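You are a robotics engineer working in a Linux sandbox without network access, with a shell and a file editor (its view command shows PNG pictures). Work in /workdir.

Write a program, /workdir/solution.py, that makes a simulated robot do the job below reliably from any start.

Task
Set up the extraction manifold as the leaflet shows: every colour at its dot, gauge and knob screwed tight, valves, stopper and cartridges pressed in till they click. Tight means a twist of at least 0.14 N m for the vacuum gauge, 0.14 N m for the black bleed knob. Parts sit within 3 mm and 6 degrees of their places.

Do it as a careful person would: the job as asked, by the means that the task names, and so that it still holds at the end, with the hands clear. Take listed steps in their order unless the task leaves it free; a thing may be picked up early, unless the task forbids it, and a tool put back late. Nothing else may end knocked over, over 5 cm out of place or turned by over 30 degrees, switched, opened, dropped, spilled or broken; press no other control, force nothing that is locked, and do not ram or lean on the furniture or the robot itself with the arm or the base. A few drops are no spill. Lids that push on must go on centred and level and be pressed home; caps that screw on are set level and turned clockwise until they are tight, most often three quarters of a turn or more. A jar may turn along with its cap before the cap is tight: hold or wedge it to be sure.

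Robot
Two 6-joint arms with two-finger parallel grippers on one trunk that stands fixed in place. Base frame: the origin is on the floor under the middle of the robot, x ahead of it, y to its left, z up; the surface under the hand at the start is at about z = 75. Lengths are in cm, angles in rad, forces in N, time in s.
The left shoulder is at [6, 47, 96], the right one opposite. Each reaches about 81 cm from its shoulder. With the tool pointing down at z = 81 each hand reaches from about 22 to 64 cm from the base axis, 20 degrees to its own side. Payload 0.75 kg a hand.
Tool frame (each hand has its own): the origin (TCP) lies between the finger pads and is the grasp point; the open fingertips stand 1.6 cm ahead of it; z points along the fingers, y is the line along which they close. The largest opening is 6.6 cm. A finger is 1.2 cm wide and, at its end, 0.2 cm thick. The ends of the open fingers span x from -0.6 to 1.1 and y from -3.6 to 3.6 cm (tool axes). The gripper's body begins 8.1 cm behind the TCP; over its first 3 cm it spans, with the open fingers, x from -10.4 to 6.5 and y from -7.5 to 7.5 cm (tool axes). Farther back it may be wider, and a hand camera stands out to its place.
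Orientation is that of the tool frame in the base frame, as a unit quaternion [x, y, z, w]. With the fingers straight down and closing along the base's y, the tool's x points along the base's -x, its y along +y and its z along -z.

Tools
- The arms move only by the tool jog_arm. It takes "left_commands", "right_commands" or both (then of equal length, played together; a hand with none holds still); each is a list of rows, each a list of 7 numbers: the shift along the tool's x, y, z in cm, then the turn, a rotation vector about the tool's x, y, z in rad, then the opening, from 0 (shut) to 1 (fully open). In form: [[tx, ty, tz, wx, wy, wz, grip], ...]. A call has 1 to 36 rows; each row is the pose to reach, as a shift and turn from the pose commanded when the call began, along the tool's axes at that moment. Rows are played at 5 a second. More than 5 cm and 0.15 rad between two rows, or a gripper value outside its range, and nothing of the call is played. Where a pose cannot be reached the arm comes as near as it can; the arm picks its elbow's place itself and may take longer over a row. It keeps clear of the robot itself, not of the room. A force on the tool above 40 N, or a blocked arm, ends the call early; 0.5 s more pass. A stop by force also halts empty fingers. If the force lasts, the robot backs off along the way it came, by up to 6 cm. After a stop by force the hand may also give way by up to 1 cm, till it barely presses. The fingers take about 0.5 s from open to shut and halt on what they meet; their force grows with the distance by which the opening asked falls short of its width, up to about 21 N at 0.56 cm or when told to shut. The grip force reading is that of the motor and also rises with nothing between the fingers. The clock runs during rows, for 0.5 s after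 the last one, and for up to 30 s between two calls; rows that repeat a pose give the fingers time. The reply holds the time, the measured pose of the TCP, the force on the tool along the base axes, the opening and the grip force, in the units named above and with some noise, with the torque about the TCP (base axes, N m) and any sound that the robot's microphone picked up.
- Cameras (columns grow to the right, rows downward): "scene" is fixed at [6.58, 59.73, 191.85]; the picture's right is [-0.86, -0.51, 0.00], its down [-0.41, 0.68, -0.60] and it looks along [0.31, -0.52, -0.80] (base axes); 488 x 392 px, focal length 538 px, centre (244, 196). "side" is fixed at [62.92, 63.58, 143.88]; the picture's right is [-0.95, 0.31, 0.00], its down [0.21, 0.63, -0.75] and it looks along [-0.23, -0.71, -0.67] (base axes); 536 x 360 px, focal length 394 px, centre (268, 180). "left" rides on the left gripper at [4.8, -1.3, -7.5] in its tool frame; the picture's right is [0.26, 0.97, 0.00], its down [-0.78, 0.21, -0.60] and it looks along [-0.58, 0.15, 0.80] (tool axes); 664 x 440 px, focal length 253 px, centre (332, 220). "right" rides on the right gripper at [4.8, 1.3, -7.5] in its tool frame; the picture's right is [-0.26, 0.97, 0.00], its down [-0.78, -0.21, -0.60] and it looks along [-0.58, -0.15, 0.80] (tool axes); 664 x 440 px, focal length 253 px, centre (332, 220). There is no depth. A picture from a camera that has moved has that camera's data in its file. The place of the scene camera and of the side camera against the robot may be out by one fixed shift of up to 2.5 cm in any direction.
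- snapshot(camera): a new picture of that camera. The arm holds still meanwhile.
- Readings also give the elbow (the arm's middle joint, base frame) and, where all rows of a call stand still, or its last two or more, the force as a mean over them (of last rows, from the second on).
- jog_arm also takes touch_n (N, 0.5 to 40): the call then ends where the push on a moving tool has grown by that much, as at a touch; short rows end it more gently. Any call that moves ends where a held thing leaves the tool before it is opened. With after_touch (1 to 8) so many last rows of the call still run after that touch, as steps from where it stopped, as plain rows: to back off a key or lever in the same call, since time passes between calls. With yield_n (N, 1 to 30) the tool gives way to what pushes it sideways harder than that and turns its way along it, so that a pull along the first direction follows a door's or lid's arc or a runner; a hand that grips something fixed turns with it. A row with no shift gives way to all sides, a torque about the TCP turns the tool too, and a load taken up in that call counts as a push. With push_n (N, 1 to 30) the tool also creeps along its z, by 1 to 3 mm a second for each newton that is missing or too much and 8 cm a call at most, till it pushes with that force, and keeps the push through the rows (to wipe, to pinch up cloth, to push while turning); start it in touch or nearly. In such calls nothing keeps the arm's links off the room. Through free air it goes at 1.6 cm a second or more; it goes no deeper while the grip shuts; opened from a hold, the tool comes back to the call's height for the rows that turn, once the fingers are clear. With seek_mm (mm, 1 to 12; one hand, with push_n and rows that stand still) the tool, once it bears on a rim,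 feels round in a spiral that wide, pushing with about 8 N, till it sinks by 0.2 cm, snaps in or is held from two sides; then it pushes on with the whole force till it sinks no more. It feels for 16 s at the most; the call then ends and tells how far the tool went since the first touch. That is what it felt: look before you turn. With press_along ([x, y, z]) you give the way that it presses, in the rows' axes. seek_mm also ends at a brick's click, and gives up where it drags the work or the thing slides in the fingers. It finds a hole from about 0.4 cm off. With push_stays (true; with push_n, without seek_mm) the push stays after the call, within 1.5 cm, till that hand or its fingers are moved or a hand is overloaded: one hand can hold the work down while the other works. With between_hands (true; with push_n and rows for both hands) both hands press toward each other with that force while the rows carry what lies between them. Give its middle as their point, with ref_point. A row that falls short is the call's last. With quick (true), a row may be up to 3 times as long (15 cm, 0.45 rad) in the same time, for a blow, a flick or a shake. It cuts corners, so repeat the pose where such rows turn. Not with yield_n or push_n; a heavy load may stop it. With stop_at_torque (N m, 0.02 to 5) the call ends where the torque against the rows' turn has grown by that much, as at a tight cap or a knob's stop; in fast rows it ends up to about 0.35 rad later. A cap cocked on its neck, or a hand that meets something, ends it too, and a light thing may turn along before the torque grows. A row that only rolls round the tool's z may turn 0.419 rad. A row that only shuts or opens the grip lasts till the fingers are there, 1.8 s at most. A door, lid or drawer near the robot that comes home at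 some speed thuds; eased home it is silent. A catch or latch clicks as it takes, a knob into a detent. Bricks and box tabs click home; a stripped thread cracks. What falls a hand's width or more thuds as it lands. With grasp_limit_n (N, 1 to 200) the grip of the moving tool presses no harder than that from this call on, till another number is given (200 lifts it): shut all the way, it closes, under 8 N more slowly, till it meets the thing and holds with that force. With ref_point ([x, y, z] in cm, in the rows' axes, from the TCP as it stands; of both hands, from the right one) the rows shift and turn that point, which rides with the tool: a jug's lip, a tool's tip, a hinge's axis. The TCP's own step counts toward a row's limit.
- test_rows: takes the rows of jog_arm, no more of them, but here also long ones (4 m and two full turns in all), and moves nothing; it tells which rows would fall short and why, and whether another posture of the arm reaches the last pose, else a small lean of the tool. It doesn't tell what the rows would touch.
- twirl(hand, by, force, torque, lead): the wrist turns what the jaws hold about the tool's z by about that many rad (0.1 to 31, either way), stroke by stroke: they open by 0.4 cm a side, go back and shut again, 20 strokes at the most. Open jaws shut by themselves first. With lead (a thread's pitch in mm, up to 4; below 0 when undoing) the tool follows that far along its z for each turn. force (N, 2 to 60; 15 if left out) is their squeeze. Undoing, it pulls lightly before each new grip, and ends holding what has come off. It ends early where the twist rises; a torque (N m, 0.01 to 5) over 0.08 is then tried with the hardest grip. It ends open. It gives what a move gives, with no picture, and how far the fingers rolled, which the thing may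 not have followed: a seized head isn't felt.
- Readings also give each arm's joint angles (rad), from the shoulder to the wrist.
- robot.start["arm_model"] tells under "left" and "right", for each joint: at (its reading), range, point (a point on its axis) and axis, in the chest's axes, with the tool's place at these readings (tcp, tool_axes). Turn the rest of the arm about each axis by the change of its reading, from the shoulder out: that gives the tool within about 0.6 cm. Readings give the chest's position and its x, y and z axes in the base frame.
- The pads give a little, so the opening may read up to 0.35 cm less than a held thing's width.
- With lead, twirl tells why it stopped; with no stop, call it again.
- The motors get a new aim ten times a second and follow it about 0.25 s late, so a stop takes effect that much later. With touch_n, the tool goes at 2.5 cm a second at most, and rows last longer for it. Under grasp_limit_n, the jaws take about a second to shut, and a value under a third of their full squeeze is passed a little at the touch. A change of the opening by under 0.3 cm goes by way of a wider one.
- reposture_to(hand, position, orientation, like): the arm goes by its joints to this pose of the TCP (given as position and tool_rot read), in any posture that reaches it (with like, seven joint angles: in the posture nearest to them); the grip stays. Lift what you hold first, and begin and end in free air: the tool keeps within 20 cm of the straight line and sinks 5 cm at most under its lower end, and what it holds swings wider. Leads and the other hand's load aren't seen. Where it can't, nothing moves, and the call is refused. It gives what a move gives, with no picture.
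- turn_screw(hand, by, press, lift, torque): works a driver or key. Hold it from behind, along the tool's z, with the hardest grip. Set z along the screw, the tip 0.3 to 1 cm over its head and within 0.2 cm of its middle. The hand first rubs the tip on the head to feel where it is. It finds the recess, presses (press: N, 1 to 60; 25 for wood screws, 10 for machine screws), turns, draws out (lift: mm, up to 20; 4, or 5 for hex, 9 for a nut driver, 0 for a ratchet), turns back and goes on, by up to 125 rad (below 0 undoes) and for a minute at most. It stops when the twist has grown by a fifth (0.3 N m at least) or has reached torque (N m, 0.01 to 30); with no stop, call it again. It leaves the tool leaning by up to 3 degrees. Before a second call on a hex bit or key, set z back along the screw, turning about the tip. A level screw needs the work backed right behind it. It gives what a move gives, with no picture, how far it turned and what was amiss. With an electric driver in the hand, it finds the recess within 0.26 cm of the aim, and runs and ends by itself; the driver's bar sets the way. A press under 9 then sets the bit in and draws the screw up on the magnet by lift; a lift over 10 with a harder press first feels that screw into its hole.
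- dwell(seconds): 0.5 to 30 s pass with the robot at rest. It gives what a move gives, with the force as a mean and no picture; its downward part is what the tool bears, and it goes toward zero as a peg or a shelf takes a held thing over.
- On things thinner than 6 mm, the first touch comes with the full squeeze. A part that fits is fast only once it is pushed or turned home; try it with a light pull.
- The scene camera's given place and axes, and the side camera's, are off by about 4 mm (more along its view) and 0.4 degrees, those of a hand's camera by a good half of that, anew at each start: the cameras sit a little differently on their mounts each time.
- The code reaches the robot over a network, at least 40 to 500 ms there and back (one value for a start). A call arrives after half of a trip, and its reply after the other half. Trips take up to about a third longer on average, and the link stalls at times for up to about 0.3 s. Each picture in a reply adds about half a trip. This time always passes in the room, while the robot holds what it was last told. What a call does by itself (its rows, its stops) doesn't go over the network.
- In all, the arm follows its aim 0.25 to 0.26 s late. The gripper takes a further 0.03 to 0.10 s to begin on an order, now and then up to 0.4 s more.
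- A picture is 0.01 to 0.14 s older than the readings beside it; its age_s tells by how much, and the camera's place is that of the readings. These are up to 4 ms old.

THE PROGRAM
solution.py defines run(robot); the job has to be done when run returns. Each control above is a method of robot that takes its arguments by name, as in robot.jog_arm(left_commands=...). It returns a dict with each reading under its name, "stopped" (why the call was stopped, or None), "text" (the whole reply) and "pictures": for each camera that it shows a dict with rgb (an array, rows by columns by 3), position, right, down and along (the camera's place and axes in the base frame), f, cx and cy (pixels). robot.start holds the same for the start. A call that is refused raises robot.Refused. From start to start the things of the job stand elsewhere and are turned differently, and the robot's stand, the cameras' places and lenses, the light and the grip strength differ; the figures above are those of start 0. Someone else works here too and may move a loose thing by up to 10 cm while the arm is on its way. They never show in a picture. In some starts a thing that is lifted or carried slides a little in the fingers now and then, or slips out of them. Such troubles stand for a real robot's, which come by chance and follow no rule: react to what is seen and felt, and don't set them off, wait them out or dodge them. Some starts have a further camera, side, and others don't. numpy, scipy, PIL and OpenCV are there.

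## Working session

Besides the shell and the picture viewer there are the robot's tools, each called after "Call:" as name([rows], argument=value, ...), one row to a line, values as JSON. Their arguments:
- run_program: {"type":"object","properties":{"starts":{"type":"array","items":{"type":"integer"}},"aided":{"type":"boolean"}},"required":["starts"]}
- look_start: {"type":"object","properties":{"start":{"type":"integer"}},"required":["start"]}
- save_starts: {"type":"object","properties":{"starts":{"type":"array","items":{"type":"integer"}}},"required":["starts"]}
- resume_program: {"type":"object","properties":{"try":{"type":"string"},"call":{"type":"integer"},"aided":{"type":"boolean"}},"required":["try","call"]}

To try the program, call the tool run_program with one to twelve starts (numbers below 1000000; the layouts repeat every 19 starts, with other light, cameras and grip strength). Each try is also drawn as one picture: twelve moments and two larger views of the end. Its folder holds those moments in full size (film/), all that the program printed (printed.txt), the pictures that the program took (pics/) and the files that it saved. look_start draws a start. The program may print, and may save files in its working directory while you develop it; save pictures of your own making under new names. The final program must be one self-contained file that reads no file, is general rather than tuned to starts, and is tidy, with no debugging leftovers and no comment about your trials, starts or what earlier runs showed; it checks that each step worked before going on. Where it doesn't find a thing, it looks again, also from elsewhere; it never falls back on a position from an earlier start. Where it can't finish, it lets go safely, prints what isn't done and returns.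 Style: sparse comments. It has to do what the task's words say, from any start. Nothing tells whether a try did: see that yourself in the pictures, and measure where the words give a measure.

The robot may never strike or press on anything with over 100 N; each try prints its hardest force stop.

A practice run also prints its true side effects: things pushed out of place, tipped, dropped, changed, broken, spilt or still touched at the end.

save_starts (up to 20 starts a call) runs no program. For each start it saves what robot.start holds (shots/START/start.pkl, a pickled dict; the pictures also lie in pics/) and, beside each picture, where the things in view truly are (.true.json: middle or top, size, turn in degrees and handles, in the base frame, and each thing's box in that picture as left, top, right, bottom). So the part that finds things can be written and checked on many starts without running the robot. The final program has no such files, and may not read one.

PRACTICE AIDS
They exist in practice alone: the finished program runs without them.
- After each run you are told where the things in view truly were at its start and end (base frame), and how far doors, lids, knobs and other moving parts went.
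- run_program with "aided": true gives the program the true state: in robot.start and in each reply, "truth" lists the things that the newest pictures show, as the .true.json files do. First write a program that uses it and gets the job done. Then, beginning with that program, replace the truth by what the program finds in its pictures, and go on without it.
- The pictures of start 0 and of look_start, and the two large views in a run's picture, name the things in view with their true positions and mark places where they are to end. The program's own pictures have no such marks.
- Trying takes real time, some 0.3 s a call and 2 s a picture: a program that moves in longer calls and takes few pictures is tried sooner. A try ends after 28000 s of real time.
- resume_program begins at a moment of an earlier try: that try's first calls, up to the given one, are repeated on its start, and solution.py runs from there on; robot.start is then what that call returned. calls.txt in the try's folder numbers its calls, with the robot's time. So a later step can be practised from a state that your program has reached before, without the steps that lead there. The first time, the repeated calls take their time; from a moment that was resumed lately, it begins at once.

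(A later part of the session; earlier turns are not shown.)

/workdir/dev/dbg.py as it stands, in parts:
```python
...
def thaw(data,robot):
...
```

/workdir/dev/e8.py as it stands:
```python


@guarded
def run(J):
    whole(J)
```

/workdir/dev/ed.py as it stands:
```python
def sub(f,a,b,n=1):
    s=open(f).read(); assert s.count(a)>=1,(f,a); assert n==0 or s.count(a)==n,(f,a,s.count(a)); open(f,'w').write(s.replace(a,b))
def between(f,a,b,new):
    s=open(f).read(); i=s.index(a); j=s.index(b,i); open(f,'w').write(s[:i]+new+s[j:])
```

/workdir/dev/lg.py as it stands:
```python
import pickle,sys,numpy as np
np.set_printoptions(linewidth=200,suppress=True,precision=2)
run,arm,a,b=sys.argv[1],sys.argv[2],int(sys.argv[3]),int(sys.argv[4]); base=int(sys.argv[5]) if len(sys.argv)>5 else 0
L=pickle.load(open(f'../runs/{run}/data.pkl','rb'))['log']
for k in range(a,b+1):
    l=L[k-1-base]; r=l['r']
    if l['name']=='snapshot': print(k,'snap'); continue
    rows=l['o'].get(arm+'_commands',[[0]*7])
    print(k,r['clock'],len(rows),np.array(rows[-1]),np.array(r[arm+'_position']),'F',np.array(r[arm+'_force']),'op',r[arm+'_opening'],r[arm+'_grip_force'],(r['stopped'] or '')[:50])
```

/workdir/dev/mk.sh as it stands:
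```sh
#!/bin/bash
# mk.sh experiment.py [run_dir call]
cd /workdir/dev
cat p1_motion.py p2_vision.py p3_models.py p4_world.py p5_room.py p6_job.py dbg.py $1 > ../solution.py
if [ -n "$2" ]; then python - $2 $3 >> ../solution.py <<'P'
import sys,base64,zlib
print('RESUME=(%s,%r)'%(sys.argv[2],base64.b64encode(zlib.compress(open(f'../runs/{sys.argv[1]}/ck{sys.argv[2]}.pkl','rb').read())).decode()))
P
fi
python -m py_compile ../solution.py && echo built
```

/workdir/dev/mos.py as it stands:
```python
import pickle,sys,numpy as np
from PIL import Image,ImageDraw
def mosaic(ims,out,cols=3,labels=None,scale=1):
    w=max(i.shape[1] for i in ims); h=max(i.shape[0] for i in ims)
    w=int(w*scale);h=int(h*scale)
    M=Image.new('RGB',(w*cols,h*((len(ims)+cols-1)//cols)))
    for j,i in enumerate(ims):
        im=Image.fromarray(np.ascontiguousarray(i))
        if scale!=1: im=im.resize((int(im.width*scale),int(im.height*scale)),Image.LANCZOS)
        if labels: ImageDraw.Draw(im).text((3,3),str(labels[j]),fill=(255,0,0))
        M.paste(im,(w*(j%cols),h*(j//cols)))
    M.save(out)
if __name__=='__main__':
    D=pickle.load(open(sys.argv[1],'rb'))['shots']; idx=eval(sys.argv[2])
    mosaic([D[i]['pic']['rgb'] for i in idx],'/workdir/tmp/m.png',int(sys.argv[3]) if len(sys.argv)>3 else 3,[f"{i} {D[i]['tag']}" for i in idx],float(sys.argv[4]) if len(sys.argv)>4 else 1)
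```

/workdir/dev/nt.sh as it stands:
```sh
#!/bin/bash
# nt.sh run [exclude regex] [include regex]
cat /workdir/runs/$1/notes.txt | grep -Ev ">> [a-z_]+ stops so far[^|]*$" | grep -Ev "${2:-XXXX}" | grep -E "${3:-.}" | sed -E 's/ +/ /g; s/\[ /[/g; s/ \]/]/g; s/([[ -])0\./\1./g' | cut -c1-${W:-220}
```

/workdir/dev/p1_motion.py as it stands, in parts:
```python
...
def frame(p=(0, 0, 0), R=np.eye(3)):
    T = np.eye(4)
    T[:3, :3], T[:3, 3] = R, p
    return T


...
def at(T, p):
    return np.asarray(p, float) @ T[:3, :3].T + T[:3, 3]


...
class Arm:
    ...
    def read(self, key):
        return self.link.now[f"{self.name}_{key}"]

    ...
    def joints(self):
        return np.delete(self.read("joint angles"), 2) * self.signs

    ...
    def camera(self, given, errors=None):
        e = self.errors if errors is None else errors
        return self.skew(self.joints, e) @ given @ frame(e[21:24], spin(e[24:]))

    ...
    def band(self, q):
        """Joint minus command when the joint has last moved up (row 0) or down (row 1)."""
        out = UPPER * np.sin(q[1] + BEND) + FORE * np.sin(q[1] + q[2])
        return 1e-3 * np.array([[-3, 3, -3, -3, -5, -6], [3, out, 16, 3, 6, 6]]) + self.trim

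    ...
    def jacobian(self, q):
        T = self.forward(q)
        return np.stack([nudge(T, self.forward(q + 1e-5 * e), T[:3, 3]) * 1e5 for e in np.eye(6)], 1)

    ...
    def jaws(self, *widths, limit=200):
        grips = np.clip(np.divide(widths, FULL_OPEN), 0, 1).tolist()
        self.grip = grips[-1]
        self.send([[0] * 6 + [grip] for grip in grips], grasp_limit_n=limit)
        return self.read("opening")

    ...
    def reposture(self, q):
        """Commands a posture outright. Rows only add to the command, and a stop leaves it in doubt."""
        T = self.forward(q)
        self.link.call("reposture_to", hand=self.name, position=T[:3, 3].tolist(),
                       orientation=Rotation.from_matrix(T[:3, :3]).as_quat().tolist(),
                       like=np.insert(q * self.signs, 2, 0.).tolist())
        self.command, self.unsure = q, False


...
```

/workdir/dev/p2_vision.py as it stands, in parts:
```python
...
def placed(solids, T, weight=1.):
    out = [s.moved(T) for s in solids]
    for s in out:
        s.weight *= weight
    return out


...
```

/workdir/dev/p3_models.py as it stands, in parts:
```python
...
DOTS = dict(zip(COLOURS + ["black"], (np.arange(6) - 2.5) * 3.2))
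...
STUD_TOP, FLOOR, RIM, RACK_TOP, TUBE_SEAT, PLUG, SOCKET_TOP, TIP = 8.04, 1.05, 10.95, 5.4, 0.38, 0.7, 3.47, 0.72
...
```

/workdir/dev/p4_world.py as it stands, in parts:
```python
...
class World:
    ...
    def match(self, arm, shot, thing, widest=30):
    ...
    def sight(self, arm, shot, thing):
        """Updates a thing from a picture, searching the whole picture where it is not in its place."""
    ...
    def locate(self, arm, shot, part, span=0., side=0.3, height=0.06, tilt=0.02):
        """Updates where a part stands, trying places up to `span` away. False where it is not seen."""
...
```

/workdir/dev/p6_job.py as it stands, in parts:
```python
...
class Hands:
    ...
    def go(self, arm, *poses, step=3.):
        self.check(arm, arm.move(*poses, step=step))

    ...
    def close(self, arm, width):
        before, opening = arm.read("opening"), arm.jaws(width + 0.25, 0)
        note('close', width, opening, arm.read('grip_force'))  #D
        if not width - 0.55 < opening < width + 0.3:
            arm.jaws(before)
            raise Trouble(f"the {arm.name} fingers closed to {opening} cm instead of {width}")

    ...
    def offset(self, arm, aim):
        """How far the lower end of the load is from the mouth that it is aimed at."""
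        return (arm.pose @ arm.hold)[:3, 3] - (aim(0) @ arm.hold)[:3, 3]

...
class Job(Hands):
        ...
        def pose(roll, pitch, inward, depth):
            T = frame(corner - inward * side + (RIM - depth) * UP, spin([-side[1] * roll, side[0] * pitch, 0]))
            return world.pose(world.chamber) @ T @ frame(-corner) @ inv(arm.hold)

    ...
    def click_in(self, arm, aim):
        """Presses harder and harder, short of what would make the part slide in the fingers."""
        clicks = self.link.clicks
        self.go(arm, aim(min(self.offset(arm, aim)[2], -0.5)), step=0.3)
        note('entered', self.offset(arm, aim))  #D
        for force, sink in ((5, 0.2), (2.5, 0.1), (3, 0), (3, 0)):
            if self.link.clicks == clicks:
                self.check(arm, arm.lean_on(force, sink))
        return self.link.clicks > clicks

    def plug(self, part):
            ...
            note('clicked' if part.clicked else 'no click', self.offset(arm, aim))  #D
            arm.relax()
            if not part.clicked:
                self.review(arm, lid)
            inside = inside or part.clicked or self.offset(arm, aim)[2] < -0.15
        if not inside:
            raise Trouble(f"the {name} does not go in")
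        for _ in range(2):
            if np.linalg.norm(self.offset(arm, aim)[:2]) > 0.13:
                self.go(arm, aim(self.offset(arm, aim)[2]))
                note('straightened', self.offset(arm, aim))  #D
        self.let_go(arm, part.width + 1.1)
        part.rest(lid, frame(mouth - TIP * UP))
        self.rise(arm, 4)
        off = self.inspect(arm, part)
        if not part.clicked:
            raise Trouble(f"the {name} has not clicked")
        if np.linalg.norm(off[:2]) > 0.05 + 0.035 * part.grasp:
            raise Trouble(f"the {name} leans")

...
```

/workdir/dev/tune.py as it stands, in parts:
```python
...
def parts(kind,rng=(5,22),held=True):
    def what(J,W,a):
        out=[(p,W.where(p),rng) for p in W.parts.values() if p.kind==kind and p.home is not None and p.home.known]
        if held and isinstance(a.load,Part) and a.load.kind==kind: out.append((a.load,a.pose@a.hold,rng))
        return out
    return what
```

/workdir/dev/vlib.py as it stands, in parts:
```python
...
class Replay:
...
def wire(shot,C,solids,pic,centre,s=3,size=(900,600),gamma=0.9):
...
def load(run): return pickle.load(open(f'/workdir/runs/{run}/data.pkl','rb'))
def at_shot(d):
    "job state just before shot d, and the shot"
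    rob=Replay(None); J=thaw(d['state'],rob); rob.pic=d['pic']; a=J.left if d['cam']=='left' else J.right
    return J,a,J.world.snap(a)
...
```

```bash
cd /workdir/dev; cat > t19.py <<'P'
from vlib import *
import sys
D=load(sys.argv[1])['shots']
for i in range(int(sys.argv[3]),min(len(D),int(sys.argv[4])),int(sys.argv[5]) if len(sys.argv)>5 else 1):
    if D[i]['cam']!=sys.argv[2]: continue
    J=thaw(D[i]['state'],Replay(None)); a=getattr(J,sys.argv[2])
    f=lambda v: ' '.join('%3d'%x for x in np.round(1000*v))
    b=a.band(a.joints)-a.trim; lag=a.joints-a.command
    print(i,D[i]['n'],'excess',f(lag-b[(a.way<0).astype(int),np.arange(6)]),'way',''.join('+' if w>0 else '-' for w in a.way),'q2 %.2f'%a.joints[2], 'cmd2 %.2f'%a.command[2])
P
python t19.py 028_start125 right 0 150; grep -n ">>" ../runs/028_start125/notes.txt | grep -v "heard: snap" | cut -c1-250 | head -30
```

```text
4 13 excess   2   0   4  -1  -8   7 way +++--+ q2 1.46 cmd2 1.46
5 16 excess  -1   0   5  -2  -7  -6 way -+-+-- q2 0.99 cmd2 0.97
6 18 excess  -3   2  -7   2   5  -2 way +-+--+ q2 1.43 cmd2 1.44
7 20 excess  -2   1  -2   2   2  -7 way +-++-- q2 1.84 cmd2 1.85
8 22 excess   3   1   0  -4  -4   5 way -++--+ q2 1.30 cmd2 1.30
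9 24 excess  -2   2  -3   2   3  -1 way -+-++- q2 1.29 cmd2 1.28
10 26 excess   1   6   1  -5  -4  -2 way +++--- q2 1.30 cmd2 1.30
11 28 excess   1  -6   5   1 -10  -1 way --++-- q2 1.31 cmd2 1.30
18 45 excess   3   0   2   2  -6   9 way ++++-+ q2 1.67 cmd2 1.67
19 47 excess   1   1   1  -1  -5   0 way -++--- q2 1.77 cmd2 1.77
20 54 excess  -1  17 -33   4  11   5 way +-++-+ q2 0.91 cmd2 0.94
48 216 excess  -3  -8  26   0 -20   1 way ++++-+ q2 0.99 cmd2 0.97
49 218 excess  -4  -8  23   0 -13   1 way -+++-+ q2 1.11 cmd2 1.09
50 221 excess   2  -9  22   0 -15   6 way ---+++ q2 1.11 cmd2 1.07
51 228 excess  -1 -15  28   0 -12 -10 way +-++-- q2 1.73 cmd2 1.70
52 230 excess   1 -16  26  -4 -14  -2 way -+---- q2 1.38 cmd2 1.34
53 233 excess  -4  -7  16   2  -7  -1 way -++--+ q2 1.26 cmd2 1.25
54 235 excess  -2   3   0  -2  -1  -3 way ++---+ q2 1.19 cmd2 1.18
55 242 excess   2 -11  18  -6 -12   6 way +-+--+ q2 1.32 cmd2 1.30
56 244 excess   2 -13  16  -2  -7   4 way +-+--+ q2 1.77 cmd2 1.76
57 247 excess   0 -11  22  -1 -14   0 way -+++-- q2 0.96 cmd2 0.94
58 249 excess  -2 -10  19  -2  -9  -2 way -+++-- q2 1.05 cmd2 1.04
59 253 excess   2  -4  17  -2  -8  -4 way +--++- q2 1.08 cmd2 1.05
60 255 excess  -4 -18  46  -5 -28  -3 way +-+--+ q2 0.84 cmd2 0.80
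61 257 excess  -1  -7  26  -2 -10  -4 way -+-++- q2 0.62 cmd2 0.58
62 259 excess  -3  -5  15   2  -5  -3 way +-++-+ q2 0.96 cmd2 0.95
63 261 excess   4  -6  18  -7  -9   5 way +-+--+ q2 1.18 cmd2 1.17
64 263 excess   4   0  14   0 -11  -4 way -+-+-- q2 1.29 cmd2 1.26
65 269 excess   2 -11  21  -4 -12  -4 way --++-- q2 1.68 cmd2 1.66
66 270 excess   2 -11  21  -4 -12  -4 way --++-- q2 1.68 cmd2 1.66
97 374 excess  -2 -12  14   0  -4  -9 way ++++-- q2 1.84 cmd2 1.83
102 393 excess   0 -21  30  -1 -13  -6 way ++++-- q2 1.52 cmd2 1.50
103 395 excess   8 -10  26  -5 -13   3 way ++++-- q2 1.79 cmd2 1.77
104 398 excess   2 -17  38  -2 -23  -3 way -+++-- q2 0.78 cmd2 0.74
105 400 excess   0 -14  28  -2 -11  -3 way -++--- q2 0.87 cmd2 0.84
106 403 excess   3 -26  48  -4 -23  -3 way +--++- q2 0.89 cmd2 0.82
107 407 excess  -2 -12  38  -7 -19  -7 way ----+- q2 0.85 cmd2 0.80
108 409 excess   1   1  14  -5  -6   3 way +-+--+ q2 0.92 cmd2 0.91
109 411 excess   3   2  19  -3 -13   6 way +-++-+ q2 1.29 cmd2 1.27
110 413 excess  -2  -2  20  -3  -8  -1 way --++-- q2 1.31 cmd2 1.29
111 421 excess   6 -12  20  -5 -14   4 way --++-- q2 1.69 cmd2 1.67
112 422 excess   6 -12  20  -5 -14   4 way --++-- q2 1.69 cmd2 1.67
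113 425 excess  -7  -9  19  -5 -13  -3 way -++--+ q2 1.50 cmd2 1.49
114 427 excess  -6   0   1  -2   2  -2 way ++++-+ q2 1.52 cmd2 1.53
115 431 excess  -4   4 -13   0   8   2 way +--+++ q2 1.51 cmd2 1.51
116 433 excess   2  -7  20   0  -7  -3 way ++-++- q2 0.79 cmd2 0.75
117 435 excess   4  -9  39  -6 -21  -3 way +++--- q2 0.90 cmd2 0.87
118 438 excess   1 -20  41  -2 -23  -5 way ---++- q2 0.87 cmd2 0.81
119 440 excess   0 -10  35  -1 -25  -5 way -+++-- q2 0.90 cmd2 0.86
120 448 excess  -3 -47  16   1 -21  -5 way --++-- q2 0.98 cmd2 0.97
121 455 excess   3   2  -1  -7  -3  -3 way ++--+- q2 0.96 cmd2 0.95
122 462 excess   3  -7   7  -7 -10  -7 way ++--+- q2 0.95 cmd2 0.93
123 469 excess   3  -1  -1  -5   1   2 way ++--++ q2 0.94 cmd2 0.93
124 475 excess   5 -24  30  -6 -10  -1 way +---++ q2 0.80 cmd2 0.75
125 479 excess   1 -12  21  -5 -10   5 way +-+--+ q2 0.73 cmd2 0.72
126 481 excess   2 -18  38  -2 -17   1 way ++++-- q2 0.91 cmd2 0.87
127 484 excess  -1 -18  32  -1 -13  -2 way ---++- q2 0.90 cmd2 0.85
128 487 excess   1 -11  35  -6 -22  -1 way -++--- q2 0.94 cmd2 0.90
129 496 excess   1 -14  21  -2  -7  -4 way +--++- q2 0.94 cmd2 0.90
130 500 excess  -1 -17  29  -2 -16  -5 way --++-- q2 0.80 cmd2 0.77
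131 502 excess  -1  -6  14   1  -5  -6 way -+++-- q2 0.93 cmd2 0.91
132 505 excess   1 -11  16  -4  -8   5 way +--+++ q2 0.93 cmd2 0.89
133 508 excess   2 -15  40  -5 -24   5 way ++++-+ q2 0.99 cmd2 0.95
134 514 excess  -2 -18  41  -6 -20  -5 way -+--+- q2 0.72 cmd2 0.66
135 517 excess  -4   4  11  -4  -3   2 way -++--+ q2 0.91 cmd2 0.90
136 519 excess   0   8  -8  -6   7   2 way ++---+ q2 0.88 cmd2 0.87
137 523 excess  -1  -8  11   0  -5   4 way +--+++ q2 0.89 cmd2 0.86
138 525 excess   3 -13  27  -2 -12  -4 way +-++-- q2 1.13 cmd2 1.11
139 527 excess   1  -7  18  -2 -10   0 way -+++-- q2 1.16 cmd2 1.14
140 536 excess  -6  -8  15  -4  -4  -9 way ----+- q2 1.12 cmd2 1.09
141 539 excess   2 -29  59  -4 -30   4 way ++--++ q2 0.66 cmd2 0.58
142 541 excess  -2 -13  24   0  -9  -5 way -+++-- q2 0.92 cmd2 0.90
143 544 excess  -1 -26  36  -3 -17  -3 way ---++- q2 0.93 cmd2 0.88
144 547 excess  -1 -10  39  -3 -24  -3 way -+++-- q2 1.00 cmd2 0.96
145 551 excess  -3 -16  26  -1  -9  -3 way ---++- q2 0.91 cmd2 0.87
146 555 excess  -2 -11  31  -3  -9  -5 way --+--- q2 0.63 cmd2 0.60
147 557 excess  -2 -12   9  -3   1  -3 way --+--- q2 0.91 cmd2 0.90
148 560 excess  -2  -6  28  -5 -19  -6 way -++--- q2 1.01 cmd2 0.98
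149 564 excess  -4 -15  25  -7 -11  -6 way ----+- q2 0.92 cmd2 0.88
77:140/35 >> jog_arm stopped in row 2 (left hand): the torque grew by the amount asked; the commanded pose is now the measured one
116:202/46 >> jog_arm stopped in row 5 (left hand): the torque grew by the amount asked; the commanded pose is now the measured one
```

```bash
cd /workdir/dev; python lg.py 028_start125 right 46 56; python - <<'P'
from vlib import *
D=load('028_start125')
for n in (49,50,51,52,53):
    r=D['log'][n-1]['r']
    print(n,[l for l in r['text'].split('\n') if not l.startswith(('left_','chest'))]); print()
P
./nt.sh 028_start125 | sed -n 20,34p
```

```text
46 121.1 2 [-0.07 -0.05  5.48  0.   -0.   -0.01  0.45] [ 36.35 -20.11  88.76] F [1.2 2.1 4.3] op 2.99 0.1 
47 snap
48 123.5 3 [ 0.37  0.72  3.42 -0.01  0.   -0.01  0.45] [ 36.29 -19.82  85.35] F [2.1 1.  4.3] op 2.99 0.1 
49 125.3 2 [0. 0. 0. 0. 0. 0. 0.] [ 36.32 -20.01  85.21] F [-1.  -4.   7.4] op 0.59 22.6 
50 131.2 24 [ 3.13 22.42 -2.23 -0.02 -0.04  0.03  0.  ] [29.15  0.37 85.22] F [ -5.6 -24.9   0.2] op 0.59 23.5 
51 132.4 1 [-0.64 -0.72 -0.15  0.   -0.    0.02  0.  ] [29.15  0.36 85.22] F [ -8.4 -19.3  -2.1] op 0.59 22.9 
52 134.2 1 [0.   0.   0.   0.   0.   0.   0.45] [29.09  0.51 85.33] F [ -5.5 -13.8  -1.4] op 2.99 0.0 
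53 136.4 6 [ -0.35  -0.7  -10.57  -0.02  -0.02   0.02   0.45] [29.16  0.93 94.38] F [ 8.7 18.9 -0.3] op 2.99 0.0 
54 snap
55 142.2 20 [  5.14 -43.4   -6.81   0.06   0.06  -0.07   0.45] [ 29.71 -43.04 103.88] F [10.2  2.4  4.7] op 2.99 0.0 
56 143.7 1 [0 0 0 0 0 0 0] [ 29.69 -43.05 103.85] F [8.5 3.4 3.4] op 2.99 0.0 
49 ['clock: 125.3', 'right_position: [36.32, -20.01, 85.21]', 'right_tool_rot: [-0.103, 0.994, -0.034, 0.011]', 'right_force: [-1.0, -4.0, 7.4]', 'right_mean force: [0.64, -1.6, 5.94]', 'right_ft_torque: [0.12, -0.26, -0.02]', 'right_opening: 0.59', 'right_grip_force: 22.6', 'right_joint angles: [0.759, 0.361, 0.0, 1.805, -0.08, 1.0, 0.595]', 'right_elbow: [17.71, -35.89, 122.0]', "right joints allow a turn about the tool's z of: [2.443, -3.665]"]

50 ['clock: 131.2', 'right_position: [29.15, 0.37, 85.22]', 'right_tool_rot: [-0.08, 0.996, -0.031, 0.028]', 'right_force: [-5.6, -24.9, 0.2]', 'right_ft_torque: [0.45, -0.13, -0.11]', 'right_opening: 0.59', 'right_grip_force: 23.5', 'right_joint angles: [1.147, 0.74, 0.0, 1.134, -0.08, 1.297, 1.007]', 'right_elbow: [16.19, -24.62, 114.1]', "right joints allow a turn about the tool's z of: [1.92, -4.014]"]

51 ['clock: 132.4', 'right_position: [29.15, 0.36, 85.22]', 'right_tool_rot: [-0.079, 0.996, -0.033, 0.027]', 'right_force: [-8.4, -19.3, -2.1]', 'right_ft_torque: [0.45, -0.26, -0.07]', 'right_opening: 0.59', 'right_grip_force: 22.9', 'right_joint angles: [1.147, 0.744, 0.0, 1.131, -0.082, 1.3, 1.009]', 'right_elbow: [16.21, -24.49, 114.11]', "right joints allow a turn about the tool's z of: [1.92, -4.014]"]

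52 ['clock: 134.2', 'right_position: [29.09, 0.51, 85.33]', 'right_tool_rot: [-0.081, 0.996, -0.032, 0.027]', 'right_force: [-5.5, -13.8, -1.4]', 'right_mean force: [-6.74, -16.79, -2.27]', 'right_ft_torque: [0.15, -0.18, 0.02]', 'right_opening: 2.99', 'right_grip_force: 0.0', 'right_joint angles: [1.147, 0.744, 0.0, 1.124, -0.08, 1.304, 1.007]', 'right_elbow: [16.08, -24.49, 113.98]', "right joints allow a turn about the tool's z of: [1.92, -4.014]"]

53 ['clock: 136.4', 'right_position: [29.16, 0.93, 94.38]', 'right_tool_rot: [-0.074, 0.996, -0.031, 0.028]', 'right_force: [8.7, 18.9, -0.3]', 'right_ft_torque: [0.11, -0.06, -0.04]', 'right_opening: 2.99', 'right_grip_force: 0.0', 'right_joint angles: [1.15, 0.696, 0.0, 0.906, -0.077, 1.569, 1.002]', 'right_elbow: [15.7, -25.28, 115.21]', "right joints allow a turn about the tool's z of: [1.92, -4.014]"]

37/16 == checkpoint 37 finding the things t=97.8
37/16 ## 1 finding the knob
39/17 look left ['sta+'] [49.85 20.87 .]
39/17 locate knob .77 12 [-1.98 .62 .5] [-. .01]
41/18 look left ['sta+'] [49.86 20.87 .]
41/18 locate knob .63 9 [-1.99 .58 .47] [-. .01]
41/18 == checkpoint 41 finding the knob t=109.1
41/18 ## 2 screwing the knob on
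41/18 drag chamber right [10.97 .27 10.55] 1.57 0 slide [33.8 -7.18 -1.43] [26.5 12. -1.43] 18.11 1
45/19 look right ['cha+'] [34.48 -8.93 -1.43]
47/20 look right ['cha+'] [34.49 -8.9 -1.43]
48/20 at [.06 .12 -.03]
49/20 close .6 .59 22.6
51/20 dragged [.79 -.7 -.27] .59
54/21 look right ['cha+'] [27.58 11.39 -1.46]
```

```bash
cd /workdir/dev; cat > t25.py <<'P'
from vlib import *
import sys,glob
for d in sorted(glob.glob('/workdir/runs/'+sys.argv[1]+'*')):
    D=load(d.split('/')[-1])['shots']; out={'left':[],'right':[]}
    for i,s in enumerate(D):
        J=thaw(s['state'],Replay(None)); a=getattr(J,s['cam']); q=a.joints
        b=a.band(q)-a.trim; ex=q-a.command-b[(a.way<0).astype(int),np.arange(6)]
        out[s['cam']].append((a.jacobian(q)@ex)[:3])
    for k,v in out.items():
        v=np.array(v); n=len(v)//8
        print(d[-3:],k[0],' | '.join(' '.join('%3d'%x for x in np.round(100*np.median(v[j*8:j*8+8],0))) for j in range(min(n,14))))
P
python t25.py 028
```

```text
116 l  -4   3  -2 |   1  -5   1 | -12  25 -42 |   1   5 -15 | -12   0  -7 |  -9  -2  -6 |  -4  -6  35 |  -7   1 -14 |   1  -3   1
116 r  -2   0   2 |  -2   2 -11 |  25 -25 -13 |   3 -18 -11 |   8 -16  -5 |   9 -20 -18 |   5 -18  -8 |   7 -24   9 |   4 -28 -10 |   6 -26  -2 |   6 -19  12 |  10 -28  -8 |  13 -23   0 |   8 -29 -11
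124 l   3  -5  11 |  -5  -2   0 |  -7  -1  -9 | -13  19 -92 |  -8  -4 -11 |  -7  -1   0 |  -1   0  13 |  -4   5 -16 |  -4   7 -18 |   3  18  -5
124 r  -7  -2   6 |   5   2   5 |  -4  -9 -35 |   6  -7 -21 |  13 -17 -41 |  -2 -10 -23 |  14 -13 -18 |   8 -21 -23 |   5 -11 -35 |  12 -15 -18 |   9 -13 -24 |  12  -5 -28 |  -1  -7 -34 |  18 -17 -25
125 l  -2  -3  -5 |  -3  -6   0 | -15  10 -34 | -10  -7 -34 | -17  11 -53 | -10   4 -20 |  -1  12  17 |   3  -6   3
125 r   5  -1  -3 |  -4 -18 -12 | -15 -21  -9 | -16 -29 -19 | -21 -27 -39 | -17 -25 -10 |  -2  -8   4 |  -4 -28  -2 | -10 -31 -15 |   4 -35   0 |  -3 -32  -9 |   3 -24  -4 |   7 -31  -7 |   2 -31 -16
126 l   5   2   2 |  -2   1  -3 |  -2  -1   4 |  -8  24 -33 |   1   3 -35 |  -4   4  -1 |  -3   4 -23 |  -5   0  -1 |  -1   7 -10
126 r  -1  -1  -2 | -13  -5  -9 | -12  -5 -13 | -17  -8 -10 |  -9  -4  -9 |  -7  -2   7 | -13  -6   3 | -13 -10  -6 | -13  -4   8 | -16  -9   2 | -19  -5 -13 | -14  -2  15 | -12  -1   0
127 l  -3   3  -7 |   0   2   0 | -13  17 -36 |  -2   2  -6 |   9   2 -14 |   2   0   2 |   0   8  -6 |   5   2  -6 |  -5   5 -14
127 r  -2  -5   1 |   1   2   5 |   7   1  -8 |   7  -6   2 |   8  -3  -7 |   7  -1   5 |   7   0   4 |   7  -3  -4 |   6   5   4 |   6   2   5 |  11  -7  12 |   9  -4   5 |   5  -3  13 |   1   3   7
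```

```bash
cd /workdir/dev; cat > t26.py <<'P'
from vlib import *
import sys,glob,collections
R=collections.defaultdict(list)
for d in sorted(glob.glob('/workdir/runs/028*')+glob.glob('/workdir/runs/027_start1[012][0369]')):
    run=d.split('/')[-1]; D=load(run)['shots']; last=None
    for l in open(d+'/notes.txt'):
        m=re.match(r'\d+/(\d+) locate (\w+ valve|stopper|\w+ cartridge)',l)
        if m: last=m
        if ' inspect ' in l and last and l.split()[0].split('/')[1]==last.group(1):
            J,a,shot=at_shot(D[int(last.group(1))-1]); W=J.world; p=W.parts[last.group(2)]
            if p.home is not W.lid: continue
            W.sight(a,shot,W.lid); seat=p.place; out=[]
            for spread in ((0.08,0.25,0.05),(0.06,0.04,0.05),(0.03,0.02,0.05)):
                p.place=seat; W.locate(a,shot,p,0,*spread)
                out.append(at(p.place,[0,0,p.grasp])-at(seat,[0,0,p.grasp]))
            R[p.kind].append((run[-3:],p.name,np.array(out)))
for k,v in R.items():
    A=np.array([x[2] for x in v]); n=np.linalg.norm(A[:,:,:2],axis=2)
    print(k,len(v),'pct50/90/100',np.percentile(n,[50,90,100],axis=0).T.tolist(),'z',A[:,:,2].mean(0))
    for i in np.argsort(-n.max(1))[:8]: print('  ',v[i][:2],n[i],A[i,:,2])
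P
time python t26.py | sed -E 's/([0-9]\.[0-9]{3})[0-9]+/\1/g'
```

```text
valve 71 pct50/90/100 [[0.032, 0.144, 0.231], [0.036, 0.183, 0.285], [0.036, 0.176, 0.276]] z [-0.06 -0.   -0.  ]
   ('125', 'red valve') [0.23 0.29 0.28] [-0.17 -0.03 -0.02]
   ('125', 'red valve') [0.16 0.23 0.22] [ 0.21  0.01 -0.01]
   ('125', 'blue valve') [0.15 0.21 0.21] [-0.17 -0.02 -0.01]
   ('125', 'blue valve') [0.18 0.21 0.2 ] [-0.13 -0.02 -0.01]
   ('125', 'yellow valve') [0.17 0.21 0.2 ] [-0.16 -0.02 -0.01]
   ('125', 'blue valve') [0.15 0.2  0.19] [-0.17 -0.02 -0.01]
   ('125', 'yellow valve') [0.14 0.19 0.18] [-0.19 -0.01 -0.01]
   ('125', 'yellow valve') [0.14 0.18 0.18] [-0.17 -0.01 -0.01]
stopper 12 pct50/90/100 [[0.017, 0.027, 0.027], [0.023, 0.029, 0.044], [0.023, 0.029, 0.045]] z [0.01 0.   0.  ]
   ('116', 'stopper') [0.02 0.04 0.05] [0.06 0.   0.  ]
   ('123', 'stopper') [0.03 0.03 0.03] [0.01 0.   0.  ]
   ('116', 'stopper') [0.02 0.03 0.03] [0.04 0.   0.  ]
   ('127', 'stopper') [0.03 0.02 0.02] [-0.05 -0.   -0.  ]
   ('126', 'stopper') [0.02 0.03 0.03] [0.02 0.   0.  ]
   ('125', 'stopper') [0.03 0.03 0.02] [-0.  0.  0.]
   ('120', 'stopper') [0.02 0.02 0.02] [0.02 0.   0.  ]
   ('106', 'stopper') [0.02 0.02 0.02] [0.01 0.   0.  ]
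cartridge 85 pct50/90/100 [[0.036, 0.083, 0.205], [0.035, 0.081, 0.227], [0.036, 0.082, 0.234]] z [ 0.01  0.   -0.  ]
   ('124', 'purple cartridge') [0.11 0.23 0.23] [ 0.11  0.01 -0.  ]
   ('119', 'red cartridge') [0.21 0.18 0.18] [ 0.07  0.   -0.  ]
   ('120', 'purple cartridge') [0.12 0.1  0.1 ] [-0.07 -0.   -0.  ]
   ('126', 'purple cartridge') [0.12 0.11 0.11] [-0.01 -0.   -0.  ]
   ('116', 'red cartridge') [0.11 0.06 0.07] [0.11 0.   0.  ]
   ('120', 'blue cartridge') [0.1  0.1  0.09] [-0.01  0.   -0.  ]
   ('126', 'purple cartridge') [0.07 0.1  0.1 ] [0.05 0.01 0.  ]
   ('106', 'green cartridge') [0.08 0.1  0.08] [0.09 0.01 0.  ]
real	0m29.080s
user	0m28.098s
sys	0m1.214s
```

```bash
cd /workdir/dev; cat > t27.py <<'P'
from vlib import *
import sys
D=load(sys.argv[1])['shots']; ims=[]
for i in eval(sys.argv[2]):
    J,a,shot=at_shot(D[i]); W=J.world; p=W.parts[sys.argv[3]]
    W.sight(a,shot,W.lid); f=W.match(a,shot,W.lid); print(i,f.share,f.count,f.x,np.sqrt(np.diag(f.covariance))*10)
    T=W.pose(W.lid)@frame([DOTS[p.colour],0,SOCKET_TOP-TIP])
    ims.append(wire(shot,a.camera(shot.T),placed(p.body,T)+placed(W.lid.body,W.pose(W.lid)),D[i]['pic'],at(T,[1,0,1.5]),3,(750,560),1.5))
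mosaic(ims,'/workdir/tmp/m.png',2)
P
python t27.py 028_start125 "[140,144,154,164]" "yellow valve"
```

```text
140 0.6080244566264691 91.52957988803294 [ 0.   -0.    0.01 -0.    0.   -0.  ] [0.11 0.11 0.36 0.04 0.04 0.02]
144 0.8030425976769816 95.8332568703879 [-0.    0.    0.01 -0.   -0.   -0.  ] [0.08 0.07 0.24 0.04 0.04 0.02]
154 0.6431746601044868 99.44426799641454 [-0.   -0.    0.01 -0.    0.   -0.  ] [0.1  0.09 0.32 0.04 0.04 0.02]
164 0.7986240123731825 122.7409265727947 [-0.    0.   -0.02  0.    0.    0.  ] [0.08 0.09 0.32 0.04 0.04 0.02]
```

View /workdir/tmp/m.png

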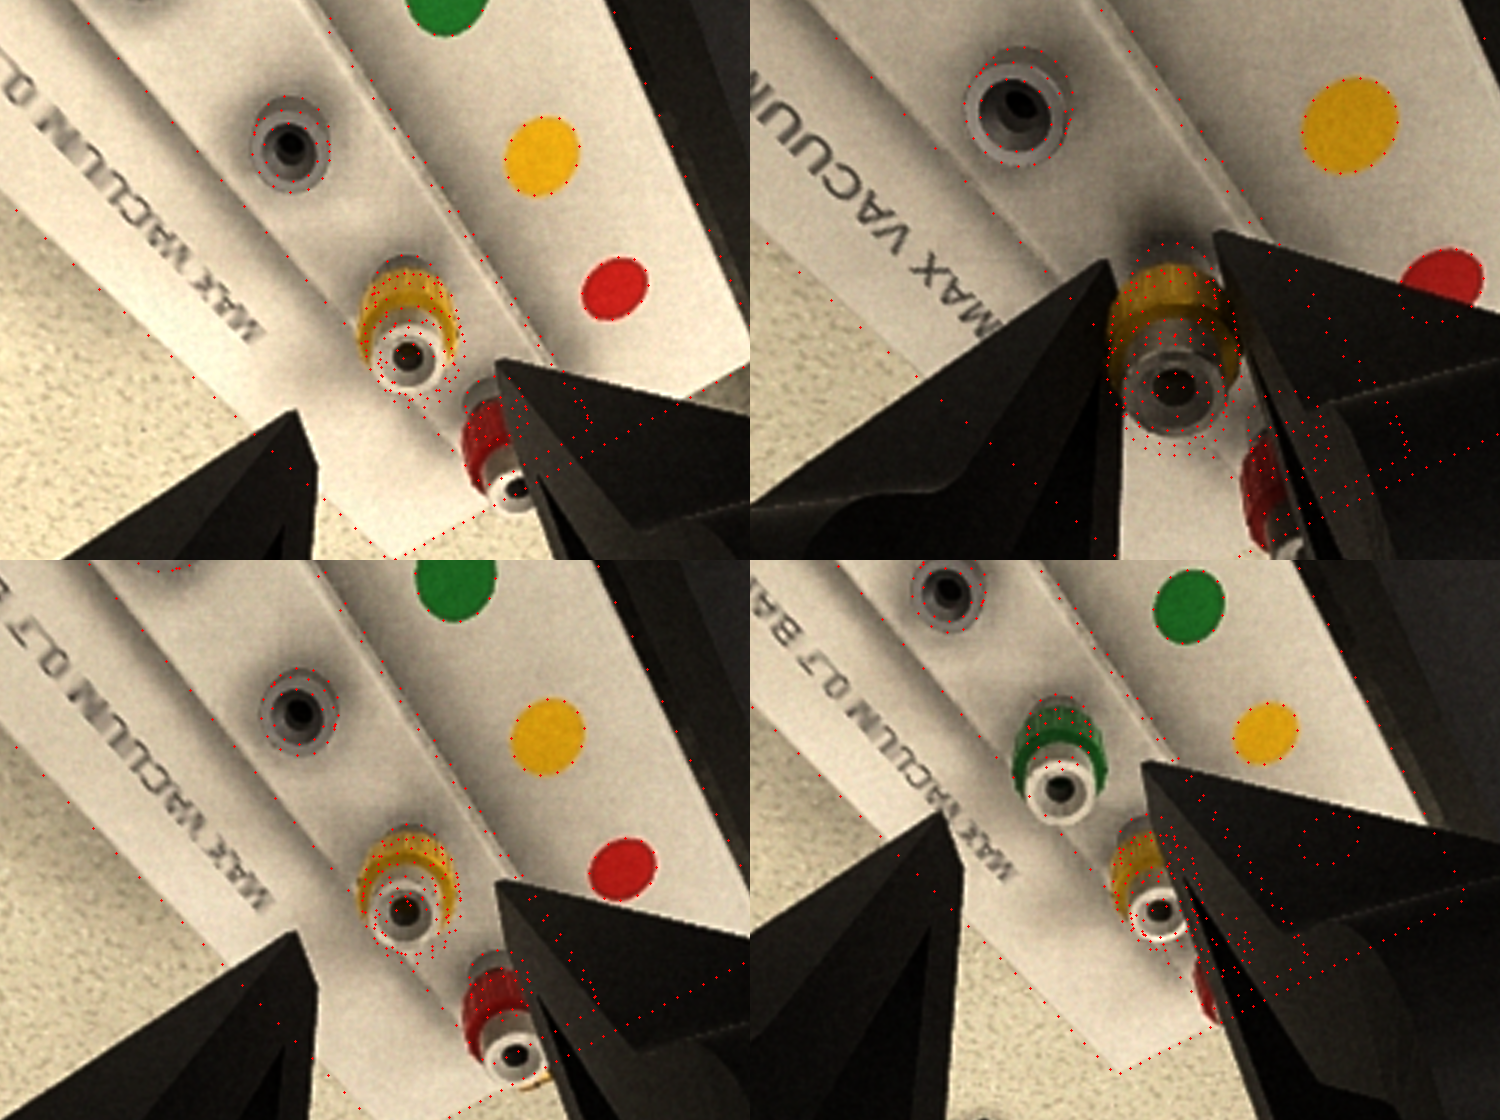

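```bash
cd /workdir/dev; python - <<'P'
from ed import *
f='p6_job.py'
sub(f,'''        before, opening = arm.read("opening"), arm.jaws(width + 0.25, 0)
''','''        before, opening = arm.read("opening"), arm.jaws(width + 0.25, 0)
        arm.unsure = True
''')
sub(f,'''            if self.link.clicks == clicks:
                self.check''','''            if self.link.clicks == clicks and np.linalg.norm(self.offset(arm, aim)[:2]) < 0.35:
                self.check''')
sub(f,'''            if np.linalg.norm(self.offset(arm, aim)[:2]) > 0.13:
                self.go(arm, aim(self.offset(arm, aim)[2]))
''','''            straight = aim(self.offset(arm, aim)[2])
            if np.linalg.norm((arm.pose - straight)[:2, 3]) > 0.13:
                self.go(arm, straight)
''')
sub(f,'''> 0.05 + 0.035 * part.grasp:''','''> 0.22:''')
sub('p1_motion.py','''Rows only add to the command, and a stop leaves it in doubt.''','''Rows only add to the command, and a stop or a grip leaves it in doubt.''')
P
./mk.sh e8.py
```

```text
built
```

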